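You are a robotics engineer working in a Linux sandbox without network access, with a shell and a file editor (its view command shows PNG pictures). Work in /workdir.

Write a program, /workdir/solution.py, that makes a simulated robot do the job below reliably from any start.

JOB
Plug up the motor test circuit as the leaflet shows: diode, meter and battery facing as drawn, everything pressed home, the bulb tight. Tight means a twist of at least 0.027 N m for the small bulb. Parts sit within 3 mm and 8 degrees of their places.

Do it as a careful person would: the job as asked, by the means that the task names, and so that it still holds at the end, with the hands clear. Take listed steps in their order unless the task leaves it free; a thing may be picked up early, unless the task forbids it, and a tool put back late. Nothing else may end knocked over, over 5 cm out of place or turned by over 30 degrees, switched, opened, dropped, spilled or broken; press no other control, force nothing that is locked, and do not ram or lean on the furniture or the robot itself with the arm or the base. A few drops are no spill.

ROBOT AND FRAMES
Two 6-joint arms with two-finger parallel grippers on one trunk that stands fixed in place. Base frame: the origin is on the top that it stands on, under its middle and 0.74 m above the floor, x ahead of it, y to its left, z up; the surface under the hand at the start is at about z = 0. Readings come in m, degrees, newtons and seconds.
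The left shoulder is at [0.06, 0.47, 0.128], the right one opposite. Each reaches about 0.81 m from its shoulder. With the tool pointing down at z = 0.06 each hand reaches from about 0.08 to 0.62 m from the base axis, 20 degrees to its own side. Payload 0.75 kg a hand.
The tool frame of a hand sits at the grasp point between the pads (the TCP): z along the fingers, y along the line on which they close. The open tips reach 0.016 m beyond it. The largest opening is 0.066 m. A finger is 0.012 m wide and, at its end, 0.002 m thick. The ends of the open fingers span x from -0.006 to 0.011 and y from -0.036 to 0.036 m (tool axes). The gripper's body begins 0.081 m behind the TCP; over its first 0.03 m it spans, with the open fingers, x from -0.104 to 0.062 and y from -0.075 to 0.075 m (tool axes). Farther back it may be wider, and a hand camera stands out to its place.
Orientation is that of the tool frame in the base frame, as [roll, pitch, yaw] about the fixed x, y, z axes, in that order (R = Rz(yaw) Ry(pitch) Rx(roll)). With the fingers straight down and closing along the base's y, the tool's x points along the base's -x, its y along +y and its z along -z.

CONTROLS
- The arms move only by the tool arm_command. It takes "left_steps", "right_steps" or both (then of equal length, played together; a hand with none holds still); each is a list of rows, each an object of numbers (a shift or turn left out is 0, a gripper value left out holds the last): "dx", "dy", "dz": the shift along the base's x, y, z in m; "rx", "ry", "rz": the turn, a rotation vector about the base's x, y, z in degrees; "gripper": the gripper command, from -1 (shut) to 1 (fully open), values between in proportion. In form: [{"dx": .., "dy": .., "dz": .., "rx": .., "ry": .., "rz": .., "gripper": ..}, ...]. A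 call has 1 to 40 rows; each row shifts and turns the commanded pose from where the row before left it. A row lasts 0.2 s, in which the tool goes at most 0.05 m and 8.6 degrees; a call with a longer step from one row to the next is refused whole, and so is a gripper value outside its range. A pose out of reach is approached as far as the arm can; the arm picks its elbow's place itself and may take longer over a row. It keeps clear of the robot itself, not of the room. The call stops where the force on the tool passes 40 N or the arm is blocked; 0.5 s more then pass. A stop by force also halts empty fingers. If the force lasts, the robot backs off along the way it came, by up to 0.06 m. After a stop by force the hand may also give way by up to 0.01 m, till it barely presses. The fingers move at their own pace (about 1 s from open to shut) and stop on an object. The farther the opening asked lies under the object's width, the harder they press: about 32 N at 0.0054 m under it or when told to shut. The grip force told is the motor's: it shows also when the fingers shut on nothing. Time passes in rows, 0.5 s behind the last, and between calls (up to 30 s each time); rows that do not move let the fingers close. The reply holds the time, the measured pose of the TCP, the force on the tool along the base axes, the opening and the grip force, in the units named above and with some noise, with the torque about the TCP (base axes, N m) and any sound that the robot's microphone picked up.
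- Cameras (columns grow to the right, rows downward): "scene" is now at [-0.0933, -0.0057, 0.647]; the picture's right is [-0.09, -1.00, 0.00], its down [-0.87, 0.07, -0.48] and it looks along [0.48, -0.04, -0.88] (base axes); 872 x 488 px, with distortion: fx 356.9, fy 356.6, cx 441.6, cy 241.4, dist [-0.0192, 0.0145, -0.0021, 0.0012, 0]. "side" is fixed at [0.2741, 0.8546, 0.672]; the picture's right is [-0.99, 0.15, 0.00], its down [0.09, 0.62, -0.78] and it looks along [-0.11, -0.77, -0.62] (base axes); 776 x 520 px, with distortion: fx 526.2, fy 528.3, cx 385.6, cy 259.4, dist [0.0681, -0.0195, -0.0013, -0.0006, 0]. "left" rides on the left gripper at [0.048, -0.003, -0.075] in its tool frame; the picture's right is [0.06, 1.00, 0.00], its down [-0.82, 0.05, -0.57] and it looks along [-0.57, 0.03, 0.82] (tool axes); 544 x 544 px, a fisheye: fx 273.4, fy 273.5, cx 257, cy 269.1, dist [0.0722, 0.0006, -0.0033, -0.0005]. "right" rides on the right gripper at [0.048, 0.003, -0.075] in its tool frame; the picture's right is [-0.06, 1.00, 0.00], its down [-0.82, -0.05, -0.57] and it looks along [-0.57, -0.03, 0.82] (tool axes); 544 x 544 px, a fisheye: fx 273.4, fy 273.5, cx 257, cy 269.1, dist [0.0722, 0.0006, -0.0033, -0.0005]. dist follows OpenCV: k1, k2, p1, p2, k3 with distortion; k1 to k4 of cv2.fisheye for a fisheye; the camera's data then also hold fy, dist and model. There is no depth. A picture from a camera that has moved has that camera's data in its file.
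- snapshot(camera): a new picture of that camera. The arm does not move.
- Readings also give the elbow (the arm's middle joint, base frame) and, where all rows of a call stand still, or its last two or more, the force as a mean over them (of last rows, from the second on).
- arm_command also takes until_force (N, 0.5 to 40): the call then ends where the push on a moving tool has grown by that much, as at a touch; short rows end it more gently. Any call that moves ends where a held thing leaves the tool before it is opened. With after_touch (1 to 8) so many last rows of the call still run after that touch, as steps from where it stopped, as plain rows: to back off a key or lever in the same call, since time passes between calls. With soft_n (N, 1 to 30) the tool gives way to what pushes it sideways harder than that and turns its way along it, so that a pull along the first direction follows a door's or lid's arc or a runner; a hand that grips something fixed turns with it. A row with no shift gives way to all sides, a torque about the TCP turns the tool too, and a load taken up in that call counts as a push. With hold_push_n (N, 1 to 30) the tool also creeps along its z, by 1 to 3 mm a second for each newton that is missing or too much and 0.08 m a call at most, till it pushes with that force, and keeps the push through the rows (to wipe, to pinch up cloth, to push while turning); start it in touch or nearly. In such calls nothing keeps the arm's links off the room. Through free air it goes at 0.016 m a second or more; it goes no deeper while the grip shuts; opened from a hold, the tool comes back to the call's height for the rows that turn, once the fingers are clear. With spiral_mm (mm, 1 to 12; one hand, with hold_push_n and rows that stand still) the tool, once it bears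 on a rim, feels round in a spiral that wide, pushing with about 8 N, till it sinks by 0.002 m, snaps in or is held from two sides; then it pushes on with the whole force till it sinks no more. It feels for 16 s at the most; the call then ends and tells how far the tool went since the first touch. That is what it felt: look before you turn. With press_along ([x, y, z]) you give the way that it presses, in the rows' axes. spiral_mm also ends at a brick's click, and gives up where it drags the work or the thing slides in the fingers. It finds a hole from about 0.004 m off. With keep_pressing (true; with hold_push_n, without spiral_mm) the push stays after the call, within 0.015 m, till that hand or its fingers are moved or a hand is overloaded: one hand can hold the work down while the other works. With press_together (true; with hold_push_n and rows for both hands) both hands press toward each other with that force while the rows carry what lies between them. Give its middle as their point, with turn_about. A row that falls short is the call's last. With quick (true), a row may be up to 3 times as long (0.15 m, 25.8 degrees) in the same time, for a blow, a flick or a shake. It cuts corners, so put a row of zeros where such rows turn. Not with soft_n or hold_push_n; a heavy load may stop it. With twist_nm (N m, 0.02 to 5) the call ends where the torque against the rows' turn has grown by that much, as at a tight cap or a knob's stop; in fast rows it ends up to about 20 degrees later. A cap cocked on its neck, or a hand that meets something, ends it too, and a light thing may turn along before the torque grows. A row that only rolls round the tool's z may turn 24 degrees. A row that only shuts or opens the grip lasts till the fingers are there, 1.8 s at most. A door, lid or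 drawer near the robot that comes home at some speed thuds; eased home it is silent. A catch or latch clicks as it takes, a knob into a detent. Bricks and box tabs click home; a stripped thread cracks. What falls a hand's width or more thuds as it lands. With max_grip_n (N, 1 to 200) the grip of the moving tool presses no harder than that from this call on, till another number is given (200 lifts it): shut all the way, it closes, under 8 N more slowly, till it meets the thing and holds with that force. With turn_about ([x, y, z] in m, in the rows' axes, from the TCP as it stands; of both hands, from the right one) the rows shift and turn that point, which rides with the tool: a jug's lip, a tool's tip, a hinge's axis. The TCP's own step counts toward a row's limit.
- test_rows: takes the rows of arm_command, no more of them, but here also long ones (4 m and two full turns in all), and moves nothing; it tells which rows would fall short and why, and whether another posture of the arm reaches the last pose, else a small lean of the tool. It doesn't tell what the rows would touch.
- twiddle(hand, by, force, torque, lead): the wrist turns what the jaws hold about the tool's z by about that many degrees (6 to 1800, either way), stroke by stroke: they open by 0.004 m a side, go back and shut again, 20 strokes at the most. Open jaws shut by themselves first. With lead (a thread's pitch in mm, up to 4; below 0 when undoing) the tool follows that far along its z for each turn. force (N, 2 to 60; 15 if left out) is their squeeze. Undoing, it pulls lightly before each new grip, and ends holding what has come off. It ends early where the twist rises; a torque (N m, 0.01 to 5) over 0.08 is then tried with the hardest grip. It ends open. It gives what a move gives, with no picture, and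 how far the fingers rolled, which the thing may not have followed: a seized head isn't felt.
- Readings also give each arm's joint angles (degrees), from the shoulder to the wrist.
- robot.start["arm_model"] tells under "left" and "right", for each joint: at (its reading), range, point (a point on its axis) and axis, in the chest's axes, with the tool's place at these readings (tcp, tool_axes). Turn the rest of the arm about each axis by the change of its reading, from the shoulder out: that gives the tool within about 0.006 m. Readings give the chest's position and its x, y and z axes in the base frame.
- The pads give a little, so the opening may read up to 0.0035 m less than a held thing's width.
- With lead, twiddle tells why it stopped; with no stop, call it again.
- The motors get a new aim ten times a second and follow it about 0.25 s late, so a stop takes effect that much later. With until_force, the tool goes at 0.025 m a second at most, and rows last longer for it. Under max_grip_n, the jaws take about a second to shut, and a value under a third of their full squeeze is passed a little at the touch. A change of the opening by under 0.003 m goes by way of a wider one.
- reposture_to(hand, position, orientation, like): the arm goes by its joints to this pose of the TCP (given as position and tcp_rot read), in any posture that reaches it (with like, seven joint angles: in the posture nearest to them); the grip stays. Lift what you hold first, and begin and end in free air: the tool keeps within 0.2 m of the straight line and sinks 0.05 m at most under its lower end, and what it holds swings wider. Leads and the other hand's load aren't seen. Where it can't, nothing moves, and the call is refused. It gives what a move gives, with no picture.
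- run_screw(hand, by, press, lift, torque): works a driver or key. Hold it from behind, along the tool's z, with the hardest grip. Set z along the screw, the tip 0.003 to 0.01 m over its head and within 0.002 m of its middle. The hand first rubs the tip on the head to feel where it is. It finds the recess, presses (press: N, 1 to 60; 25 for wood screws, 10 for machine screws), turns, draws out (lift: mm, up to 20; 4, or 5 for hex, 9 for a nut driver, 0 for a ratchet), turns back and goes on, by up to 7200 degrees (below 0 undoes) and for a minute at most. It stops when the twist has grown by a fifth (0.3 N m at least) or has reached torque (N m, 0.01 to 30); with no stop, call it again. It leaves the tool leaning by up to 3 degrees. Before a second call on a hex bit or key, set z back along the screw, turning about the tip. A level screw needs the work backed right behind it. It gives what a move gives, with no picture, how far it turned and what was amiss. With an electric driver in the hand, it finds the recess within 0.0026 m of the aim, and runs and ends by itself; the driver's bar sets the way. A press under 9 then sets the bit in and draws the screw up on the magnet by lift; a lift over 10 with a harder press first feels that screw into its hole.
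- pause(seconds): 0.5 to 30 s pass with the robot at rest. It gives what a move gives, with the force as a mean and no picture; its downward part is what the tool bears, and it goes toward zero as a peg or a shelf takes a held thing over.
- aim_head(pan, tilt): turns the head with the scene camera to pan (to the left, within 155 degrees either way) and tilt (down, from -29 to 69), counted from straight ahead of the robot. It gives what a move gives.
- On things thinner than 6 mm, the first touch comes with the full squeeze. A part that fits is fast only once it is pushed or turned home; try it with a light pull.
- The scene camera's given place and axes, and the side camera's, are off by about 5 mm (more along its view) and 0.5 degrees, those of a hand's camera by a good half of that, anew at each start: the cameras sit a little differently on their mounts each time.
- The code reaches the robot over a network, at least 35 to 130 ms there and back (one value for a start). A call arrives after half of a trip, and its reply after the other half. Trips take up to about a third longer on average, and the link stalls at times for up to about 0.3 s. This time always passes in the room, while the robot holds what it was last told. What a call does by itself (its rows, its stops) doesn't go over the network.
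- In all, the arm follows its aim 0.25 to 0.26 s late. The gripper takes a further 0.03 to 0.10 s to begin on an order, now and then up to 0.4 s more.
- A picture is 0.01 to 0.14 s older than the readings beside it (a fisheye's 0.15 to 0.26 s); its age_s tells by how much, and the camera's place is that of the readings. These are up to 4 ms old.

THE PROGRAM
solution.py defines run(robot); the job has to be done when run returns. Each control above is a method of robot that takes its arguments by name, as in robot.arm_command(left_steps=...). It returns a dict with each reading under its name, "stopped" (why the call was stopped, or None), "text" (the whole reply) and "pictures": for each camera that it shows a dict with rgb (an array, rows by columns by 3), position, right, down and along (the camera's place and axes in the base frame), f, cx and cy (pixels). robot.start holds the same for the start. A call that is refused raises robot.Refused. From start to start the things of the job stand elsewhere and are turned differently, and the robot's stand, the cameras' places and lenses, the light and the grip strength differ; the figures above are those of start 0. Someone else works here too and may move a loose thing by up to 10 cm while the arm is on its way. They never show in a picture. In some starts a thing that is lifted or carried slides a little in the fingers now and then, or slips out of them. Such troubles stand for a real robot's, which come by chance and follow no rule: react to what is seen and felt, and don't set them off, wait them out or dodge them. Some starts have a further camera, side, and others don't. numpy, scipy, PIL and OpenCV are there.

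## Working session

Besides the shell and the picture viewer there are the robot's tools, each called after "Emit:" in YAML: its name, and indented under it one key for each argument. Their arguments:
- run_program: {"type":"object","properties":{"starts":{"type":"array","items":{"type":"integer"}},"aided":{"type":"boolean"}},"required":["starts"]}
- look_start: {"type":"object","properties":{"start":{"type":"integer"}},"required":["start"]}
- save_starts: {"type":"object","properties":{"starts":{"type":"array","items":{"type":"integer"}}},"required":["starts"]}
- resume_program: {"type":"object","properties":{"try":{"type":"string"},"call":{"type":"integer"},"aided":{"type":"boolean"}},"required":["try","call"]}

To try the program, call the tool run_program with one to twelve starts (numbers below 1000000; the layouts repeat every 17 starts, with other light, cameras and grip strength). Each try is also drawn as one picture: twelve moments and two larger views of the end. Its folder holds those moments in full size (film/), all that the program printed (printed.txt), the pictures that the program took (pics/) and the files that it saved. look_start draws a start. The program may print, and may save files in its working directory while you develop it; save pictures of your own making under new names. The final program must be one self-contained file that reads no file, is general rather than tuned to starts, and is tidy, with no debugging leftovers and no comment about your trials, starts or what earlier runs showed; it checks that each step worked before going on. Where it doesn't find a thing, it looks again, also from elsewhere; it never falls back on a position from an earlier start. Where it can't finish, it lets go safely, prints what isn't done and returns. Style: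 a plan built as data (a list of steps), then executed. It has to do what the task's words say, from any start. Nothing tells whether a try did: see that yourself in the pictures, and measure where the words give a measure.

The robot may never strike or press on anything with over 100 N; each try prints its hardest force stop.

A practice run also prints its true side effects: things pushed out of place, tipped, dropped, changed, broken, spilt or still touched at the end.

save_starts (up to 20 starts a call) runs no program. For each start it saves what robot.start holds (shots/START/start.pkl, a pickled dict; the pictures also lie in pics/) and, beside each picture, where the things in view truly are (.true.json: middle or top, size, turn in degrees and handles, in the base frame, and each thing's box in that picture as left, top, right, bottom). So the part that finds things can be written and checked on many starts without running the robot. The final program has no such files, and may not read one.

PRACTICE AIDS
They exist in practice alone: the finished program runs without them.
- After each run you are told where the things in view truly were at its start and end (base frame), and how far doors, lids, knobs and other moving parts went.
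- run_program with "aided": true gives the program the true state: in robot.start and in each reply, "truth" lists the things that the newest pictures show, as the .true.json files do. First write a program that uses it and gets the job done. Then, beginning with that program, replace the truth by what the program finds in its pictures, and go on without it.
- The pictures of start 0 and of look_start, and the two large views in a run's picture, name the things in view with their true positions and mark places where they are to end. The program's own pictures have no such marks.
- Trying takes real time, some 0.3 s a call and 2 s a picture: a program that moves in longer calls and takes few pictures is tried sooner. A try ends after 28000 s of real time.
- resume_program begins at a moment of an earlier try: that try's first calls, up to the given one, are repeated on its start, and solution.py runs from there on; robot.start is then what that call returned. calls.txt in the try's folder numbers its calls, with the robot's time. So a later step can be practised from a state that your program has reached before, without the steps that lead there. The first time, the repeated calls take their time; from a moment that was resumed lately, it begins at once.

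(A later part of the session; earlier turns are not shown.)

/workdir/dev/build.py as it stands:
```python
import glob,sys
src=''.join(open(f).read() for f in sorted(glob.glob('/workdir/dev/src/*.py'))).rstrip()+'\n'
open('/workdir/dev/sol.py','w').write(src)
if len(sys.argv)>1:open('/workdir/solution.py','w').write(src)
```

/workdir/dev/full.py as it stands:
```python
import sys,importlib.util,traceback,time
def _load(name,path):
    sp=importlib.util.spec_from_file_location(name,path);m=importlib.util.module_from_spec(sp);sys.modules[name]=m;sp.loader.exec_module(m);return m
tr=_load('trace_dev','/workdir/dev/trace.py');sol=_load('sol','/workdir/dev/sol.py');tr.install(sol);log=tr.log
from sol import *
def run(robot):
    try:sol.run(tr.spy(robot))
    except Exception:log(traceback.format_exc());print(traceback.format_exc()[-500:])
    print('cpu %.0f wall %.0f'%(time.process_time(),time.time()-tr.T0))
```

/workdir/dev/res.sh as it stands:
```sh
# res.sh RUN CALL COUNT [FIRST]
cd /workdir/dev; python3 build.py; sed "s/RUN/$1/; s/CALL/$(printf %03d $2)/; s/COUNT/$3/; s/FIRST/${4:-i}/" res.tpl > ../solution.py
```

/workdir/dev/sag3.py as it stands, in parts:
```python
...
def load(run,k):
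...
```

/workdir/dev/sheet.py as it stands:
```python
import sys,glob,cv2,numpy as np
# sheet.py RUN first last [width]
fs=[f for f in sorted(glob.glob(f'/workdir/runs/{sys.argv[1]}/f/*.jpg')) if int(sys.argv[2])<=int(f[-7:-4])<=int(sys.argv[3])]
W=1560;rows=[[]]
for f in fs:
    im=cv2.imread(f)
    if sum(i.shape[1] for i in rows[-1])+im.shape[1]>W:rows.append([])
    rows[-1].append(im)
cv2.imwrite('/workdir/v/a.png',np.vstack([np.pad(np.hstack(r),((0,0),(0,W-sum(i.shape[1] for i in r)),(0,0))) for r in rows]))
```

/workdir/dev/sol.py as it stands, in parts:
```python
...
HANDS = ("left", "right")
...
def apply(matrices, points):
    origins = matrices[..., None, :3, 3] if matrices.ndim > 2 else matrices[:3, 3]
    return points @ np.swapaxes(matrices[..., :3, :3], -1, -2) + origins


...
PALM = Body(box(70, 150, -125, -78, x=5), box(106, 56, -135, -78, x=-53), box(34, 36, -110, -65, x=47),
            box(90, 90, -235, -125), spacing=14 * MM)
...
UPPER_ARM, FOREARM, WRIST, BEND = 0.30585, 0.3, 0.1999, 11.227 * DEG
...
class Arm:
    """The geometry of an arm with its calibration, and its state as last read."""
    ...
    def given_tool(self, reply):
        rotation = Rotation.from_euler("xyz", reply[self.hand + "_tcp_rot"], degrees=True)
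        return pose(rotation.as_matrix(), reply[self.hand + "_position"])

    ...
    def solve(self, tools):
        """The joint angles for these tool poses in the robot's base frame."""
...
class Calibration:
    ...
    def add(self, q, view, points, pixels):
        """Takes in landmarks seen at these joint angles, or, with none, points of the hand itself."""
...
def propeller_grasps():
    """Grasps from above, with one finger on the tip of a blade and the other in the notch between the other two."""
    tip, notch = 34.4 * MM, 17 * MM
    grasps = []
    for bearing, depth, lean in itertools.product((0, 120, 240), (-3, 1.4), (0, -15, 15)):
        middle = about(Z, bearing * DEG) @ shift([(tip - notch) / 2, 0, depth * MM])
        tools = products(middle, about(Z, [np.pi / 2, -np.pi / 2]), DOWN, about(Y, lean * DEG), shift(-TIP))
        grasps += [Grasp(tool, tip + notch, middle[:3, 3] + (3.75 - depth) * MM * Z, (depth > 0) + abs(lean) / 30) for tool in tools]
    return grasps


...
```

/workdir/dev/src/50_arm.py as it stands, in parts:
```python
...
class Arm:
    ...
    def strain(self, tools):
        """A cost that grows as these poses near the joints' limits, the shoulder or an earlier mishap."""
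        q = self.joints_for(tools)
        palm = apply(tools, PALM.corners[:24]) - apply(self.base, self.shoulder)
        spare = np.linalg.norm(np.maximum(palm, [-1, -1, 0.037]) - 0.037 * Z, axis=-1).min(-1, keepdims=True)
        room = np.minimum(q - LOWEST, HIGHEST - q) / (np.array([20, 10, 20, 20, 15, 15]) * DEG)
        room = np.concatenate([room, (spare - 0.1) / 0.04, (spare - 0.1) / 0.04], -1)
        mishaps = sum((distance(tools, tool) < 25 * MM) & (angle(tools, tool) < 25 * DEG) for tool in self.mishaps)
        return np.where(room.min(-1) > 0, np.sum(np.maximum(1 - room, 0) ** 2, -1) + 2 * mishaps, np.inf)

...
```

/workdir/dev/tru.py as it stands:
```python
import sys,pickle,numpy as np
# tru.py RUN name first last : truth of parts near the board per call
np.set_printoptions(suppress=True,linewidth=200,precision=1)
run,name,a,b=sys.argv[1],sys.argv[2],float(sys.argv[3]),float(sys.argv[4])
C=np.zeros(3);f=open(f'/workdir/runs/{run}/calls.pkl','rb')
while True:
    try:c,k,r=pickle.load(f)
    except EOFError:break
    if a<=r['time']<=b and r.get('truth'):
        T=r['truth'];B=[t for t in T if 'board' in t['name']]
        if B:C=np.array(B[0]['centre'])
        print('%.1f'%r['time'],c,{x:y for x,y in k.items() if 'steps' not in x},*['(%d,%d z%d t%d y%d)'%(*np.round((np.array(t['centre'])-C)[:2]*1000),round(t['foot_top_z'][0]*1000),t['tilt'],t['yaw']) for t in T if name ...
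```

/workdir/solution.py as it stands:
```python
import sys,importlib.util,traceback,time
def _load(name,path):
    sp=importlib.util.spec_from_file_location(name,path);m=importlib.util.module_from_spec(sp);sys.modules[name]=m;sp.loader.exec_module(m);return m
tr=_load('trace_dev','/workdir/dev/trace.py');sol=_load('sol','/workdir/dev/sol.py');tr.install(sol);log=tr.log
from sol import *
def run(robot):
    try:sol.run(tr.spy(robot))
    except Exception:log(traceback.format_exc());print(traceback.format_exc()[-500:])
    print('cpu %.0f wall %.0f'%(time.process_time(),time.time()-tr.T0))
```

```bash
cd /workdir/dev; cat > x.py <<'E'
import pickle,glob,numpy as np
from sol import *
np.set_printoptions(suppress=True,linewidth=200,precision=1)
st=pickle.load(open('/workdir/shots/0/start.pkl','rb'));A={h:Arm(h,st) for h in HANDS};R=[]
for p in glob.glob('/workdir/runs/0[12]*/calls.pkl'):
    f=open(p,'rb')
    while True:
        try:c,k,r=pickle.load(f)
        except EOFError:break
        for h,a in A.items():
            if h+'_steps' in k:
                T=a.given_tool(r);q=a.solve(T);P=apply(T,PALM.corners)-a.shoulder
                sp=lambda P:np.linalg.norm(np.maximum(P,[-1,-1,0.037])-0.037*Z,axis=-1).min()*1000
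                W=T[:3,3]-WRIST*T[:3,2]-a.shoulder
                R.append((sp(P[:24]),sp(P[24:]),np.linalg.norm(W)*1000,np.hypot(*W[:2])*1000,p[-20:-10],r['time'],np.degrees(q).round()))
for i in (0,1,2):
    print(i);seen=set()
    for r in sorted(R,key=lambda r:r[i]):
        key=(r[4],tuple((r[6]/15).round()))
        if key in seen:continue
        seen.add(key);print(np.array(r[:4]),*r[4:])
        if len(seen)>7:break
E
python3 x.py
```

```text
0
[ 70.1 141.3 252.7 182.6] 010_start0 254.9 [  1. -29. 142.  15.  73. 145.]
[ 75.3 101.1 192.2 148. ] 010_start0 266.9 [ 16. -31. 154.  11.  49. -73.]
[ 80.2 105.9 211.  150.8] 010_start0 265.0 [ 14. -34. 150.  11.  57. -73.]
[ 99.8 143.9 242.6 175.1] 010_start2 79.6 [103. -30. 144. -18.  72. 108.]
[ 99.9 129.9 202.3 192.1] 020_start3 1295.9 [ -32.   -8.  152.   45.   67. -145.]
[101.7 131.6 202.8 193.7] 020_start3 1298.9 [ -32.   -7.  152.   45.   66. -145.]
[109.2 153.3 279.7 169.8] 013_start1 758.0 [ 50. -35. 136.  -0.  79.  50.]
[109.3 134.3 223.6 205.9] 020_start2 496.9 [ 47. -11. 148.  -8.  58. -12.]
1
[ 75.3 101.1 192.2 148. ] 010_start0 266.9 [ 16. -31. 154.  11.  49. -73.]
[ 80.2 105.9 211.  150.8] 010_start0 265.0 [ 14. -34. 150.  11.  57. -73.]
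[ 99.9 129.9 202.3 192.1] 020_start3 1295.9 [ -32.   -8.  152.   45.   67. -145.]
[101.7 131.6 202.8 193.7] 020_start3 1298.9 [ -32.   -7.  152.   45.   66. -145.]
[115.3 132.4 211.7 174.7] 013_start1 962.2 [ 54. -24. 150.   3.  49. -14.]
[118.7 133.2 220.8 184. ] 020_start4 1059.7 [ 52. -22. 149.   0.  53. -16.]
[119.4 133.7 219.3 184.5] 020_start4 1061.3 [ 52. -21. 149.   1.  52. -17.]
[121.  134.1 222.5 188. ] 020_start2 1200.0 [ 52. -21. 148.  -0.  53. -18.]
2
[ 75.3 101.1 192.2 148. ] 010_start0 266.9 [ 16. -31. 154.  11.  49. -73.]
[100.6 130.8 201.5 191.8] 020_start3 1298.2 [ -31.   -8.  152.   45.   66. -144.]
[101.7 131.6 202.8 193.7] 020_start3 1298.9 [ -32.   -7.  152.   45.   66. -145.]
[ 80.2 105.9 211.  150.8] 010_start0 265.0 [ 14. -34. 150.  11.  57. -73.]
[115.9 133.1 211.4 174.7] 013_start1 960.7 [ 54. -24. 150.   4.  49. -14.]
[119.7 134.  219.1 184.6] 020_start4 1062.9 [ 52. -21. 149.   1.  51. -16.]
[117.1 135.5 220.2 177.2] 013_start1 958.8 [ 54. -25. 149.   3.  53. -13.]
[118.7 133.2 220.8 184. ] 020_start4 1059.7 [ 52. -22. 149.   0.  53. -16.]
```

```bash
cd /workdir/dev; sed -i 's/(spare - 0.1) \/ 0.04, (spare - 0.1) \/ 0.04/(spare - 0.106) \/ 0.035, (spare - 0.106) \/ 0.035/' src/50_arm.py; sh res.sh 020_start2 643 1
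```

```text
(no output)
```

Emit:
resume_program:
  try: "020_start2"
  call: 643
  aided: true

```text
start 2: the program ran to its end; ended at 1231 s after 20 calls; force stops 0; side effects: none; picture: runs/021_start2/film.png
truly, at the start (base frame, m): link plug middle [0.267, 0.306, 0.019], turned -9.0 degrees; current meter middle [0.392, 0.331, 0.019], turned -141.0 degrees; bulb holder middle [0.327, 0.112, 0.032], turned 2.0 degrees; link plug middle [0.172, 0.372, 0.007], turned 29.0 degrees; fuse plug middle [0.307, 0.369, 0.018], turned 149.0 degrees; battery plug middle [0.077, 0.189, 0.015], turned -142.0 degrees; diode plug middle [0.282, -0.447, 0.018], turned 88.0 degrees; link plug middle [0.094, -0.299, 0.007], turned -152.0 degrees; resistor plug middle [0.224, -0.238, 0.022], turned 63.0 degrees; motor plug middle [0.075, -0.241, 0.016], turned -16.0 degrees; link plug middle [0.442, -0.282, 0.014], turned -177.0 degrees; speed control middle [0.275, -0.345, 0.027], turned 108.0 degrees; small bulb middle [0.426, 0.141, 0.026], turned 132.0 degrees; control knob middle [0.415, 0.048, 0.02], turned -38.0 degrees; test propeller middle [0.174, -0.32, 0.027], turned -90.0 degrees; motor test board middle [0.29, -0.05, 0.024], turned -90.0 degrees
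truly, at the end (base frame, m): link plug middle [0.291, 0.058, 0.04], turned -90.0 degrees; current meter middle [0.347, 0.057, 0.041], turned -90.0 degrees; bulb holder middle [0.291, -0.015, 0.042], turned 90.0 degrees; link plug middle [0.234, -0.086, 0.04], turned -90.0 degrees; fuse plug middle [0.235, -0.014, 0.04], turned 90.0 degrees; battery plug middle [0.077, 0.189, 0.015], turned -142.0 degrees; diode plug middle [0.346, -0.087, 0.04], turned -90.0 degrees; link plug middle [0.29, -0.159, 0.04], turned 90.0 degrees; resistor plug middle [0.29, -0.087, 0.04], turned 90.0 degrees; motor plug middle [0.347, -0.015, 0.062], turned -90.0 degrees; link plug middle [0.346, -0.159, 0.04], turned -90.0 degrees; speed control middle [0.234, -0.159, 0.045], turned 90.0 degrees; small bulb middle [0.291, -0.015, 0.066], turned -25.0 degrees; control knob middle [0.234, -0.159, 0.065], turned 151.0 degrees; test propeller middle [0.349, -0.019, 0.1], turned 142.0 degrees; motor test board middle [0.291, -0.051, 0.024], turned -90.0 degrees
cpu 4 wall 2007
```

```bash
cd /workdir; cut -c1-260 runs/021_start2/trace.txt; python3 dev/tru.py 021_start2 propeller 0 9999; python3 dev/sheet.py 021_start2 1 12
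```

```text
643   0.0 ===== set_in propeller 0 1 cpu 2 wall 1909
643   0.0  route propeller 12 396 cost 1.3 r/w51/l0/c0.0+0.7/g6.5 r/w51/l0/c0.0+0.6/g6.5
644 1195.5   follow right 2 q [ 49. -24. 143.   0.  62. -21.] err [ 1.1  0.8 -2.7] [-0.1  0.3 -0. ]
645 1197.3   spread right 64.4 -> 64.1 moved [0.1 0.2 1. ] [-0.4  0.3 -0.2]
646 1197.3  refit #1 propeller moved [-0.4 -0.4  0. ] [-0.4  0.3 -0.2] score 570 share 0.97
646 1197.3  refit #2 propeller moved [-0.3 -0.3 -0. ] [-0.2  0.2 -0.1] score 543 share 0.95
647 1199.7   glide right 30 err [ 0.4 -0.   0.5] [-0.3  0.   0.1] dq [0.1, 0.16, -0.24, -0.23, 0.32, 0.16]
648 1200.9   glide right 8 err [-0.6 -0.5  0. ] [-0.3  0.   0.1] dq [0.22, 0.01, -0.01, -0.23, 0.24, 0.3]
649 1201.8   glide right 4 err [ 0.6  0.7 -0.4] [ 0.2 -0.2  0.1] dq [0.02, 0.11, 0.01, -0.02, -0.35, -0.03]
650 1203.7   shut right 200.0 -> 48.0 moved [ 0.  -0.2  0.8] [ 0.3 -0.5 -0.5]
651 1205.7   glide right 45 err [-0.5  0.   0.1] [0.2 0.2 0.1] dq [-0.12, -0.09, 0.05, 0.26, 0.02, -0.36]
652 1205.7   registered 3 [0.  1.1 0.4]
652 1205.7  inhand #3 propeller True  moved(tool) [ 0.6  0.8 -0.8] [-1.5  0.4  5.7] score 405 share 0.94 alt [ 0.6  0.7 -0.9] [-1.6  0.6  5.7] +5 sure 0
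653 1210.2   follow left 1 q [ -8. -26. 105.  -3. 102.  -8.] err [1.3 0.6 1.7] [-0.3  0.1  0.4]
654 1214.9   follow right 2 q [ 57.  39.  49.  -0.  95. 110.] err [ 0.2 -2.4  1.6] [ 0.   0.1 -0. ]
655 1214.9   registered 0 [ 0. -0.  0.]
655 1214.9  inhand #4 propeller True  moved(tool) [ 0.5  0.7 -0.8] [-1.7  0.5  5.5] score 425 share 0.92 alt [ 0.5  0.7 -0.9] [-1.7  0.7  5.5] +4 sure 0
656 1216.6   glide right 10 err [-0.9  1.  -2.5] [-0.4  0.   0. ] dq [0.21, 0.45, -0.32, -0.18, 0.21, 0.17]
657 1217.4   glide right 6 err [1.1 0.7 1.1] [0.5 0.  0. ] dq [-0.17, -0.05, -0.13, 0.27, -0.2, -0.21]
658 1218.2   glide right 5 err [-0.2 -0.6 -1.2] [-0.  -0.1 -0.5] dq [0.02, -0.17, 0.53, -0.09, -0.37, 0.49]
659 1219.0   glide right 1 err [-0.3 -0.8  0.7] [-0.2 -0.1 -0.2] dq [0.05, -0.12, 0.08, -0.16, 0.15, 0.22]
660 1227.4    ! arm_command ['the right went: [-0.0014, -0.004, -0.0077]', 'heard: snap', 'stopped in row 1 (right hand): sank; the commanded pose is now the measured one']
660 1227.4   bear right 15 {'spiral_mm': 3} snap went [-0.1 -2.1 -9.2] [ 1.8 -1.   0.4] open 47.8 part z 95.8
661 1228.8   spread right 64.4 -> 64.8 moved [-0.   0.   0.1] [-0.3  0.2  0. ]
662 1230.7   glide right 55 err [-0.3 -0.9  4.4] [ 0.2 -0.2  0. ] dq [0.02, -0.45, -0.06, -0.11, 0.22, -0.01]
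663 1230.7   registered 0 [0. 0. 0.]
663 1230.7  refit #5 propeller moved [-0.3 -0.9  2.8] [ 0.3 -0.5  0.2] score 527 share 0.95
663 1230.7  TRUTH board [0.291, -0.051, 0.024] -90.0 link(0,109 z22 t0 y-90) meter(56,108 z22 t1 y-90) holder(0,36 z22 t0 y90) link(-57,-35 z22 t0 y-90) fuse(-56,37 z22 t2 y90) diode(55,-36 z22 t1 y-90) link(-1,-108 z22 t1 y90) resistor(-1,-36 z22 t0 y90) moto
1195.5 arm_command {} (-117,-270 z22 t0 y-90)
1197.3 arm_command {} (-117,-270 z22 t0 y-90)
1199.7 arm_command {} (-117,-270 z22 t0 y-90)
1200.9 arm_command {} (-117,-270 z22 t0 y-90)
1201.8 arm_command {} (-117,-270 z22 t0 y-90)
1203.7 arm_command {'max_grip_n': 200} (-116,-270 z22 t1 y-96)
1205.7 arm_command {} (-117,-270 z67 t1 y-96)
1210.2 arm_command {} (-116,-269 z68 t1 y-96)
1214.9 arm_command {} (59,31 z123 t1 y142)
1216.6 arm_command {} (58,34 z110 t2 y142)
1217.4 arm_command {} (60,34 z107 t1 y142)
1218.2 arm_command {} (59,33 z100 t1 y141)
1219.0 arm_command {} (58,32 z102 t1 y142)
1227.4 arm_command {'hold_push_n': 15, 'press_along': [0, 0, -1], 'spiral_mm': 3} (58,31 z93 t1 y142)
1228.8 arm_command {} (58,32 z94 t0 y142)
1230.7 arm_command {} (58,32 z94 t0 y142)
```

View /workdir/v/a.png

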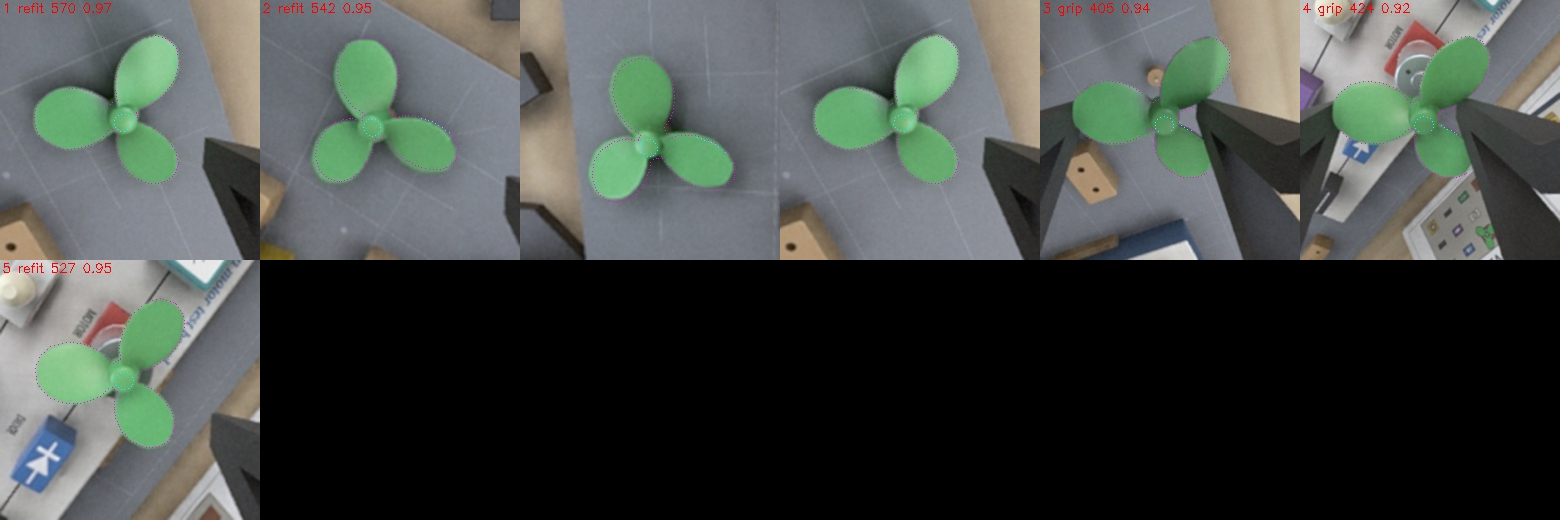

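```bash
cd /workdir/dev; sed -i 's/tip, notch = 34.4 \* MM, 17 \* MM/tip, notch = 34.4 * MM, 15 * MM/' src/70_grasp.py; python3 build.py; cp full.py ../solution.py; python3 -m pyflakes sol.py 2>&1 | head
```

```text
python3.13: No module named pyflakes
```

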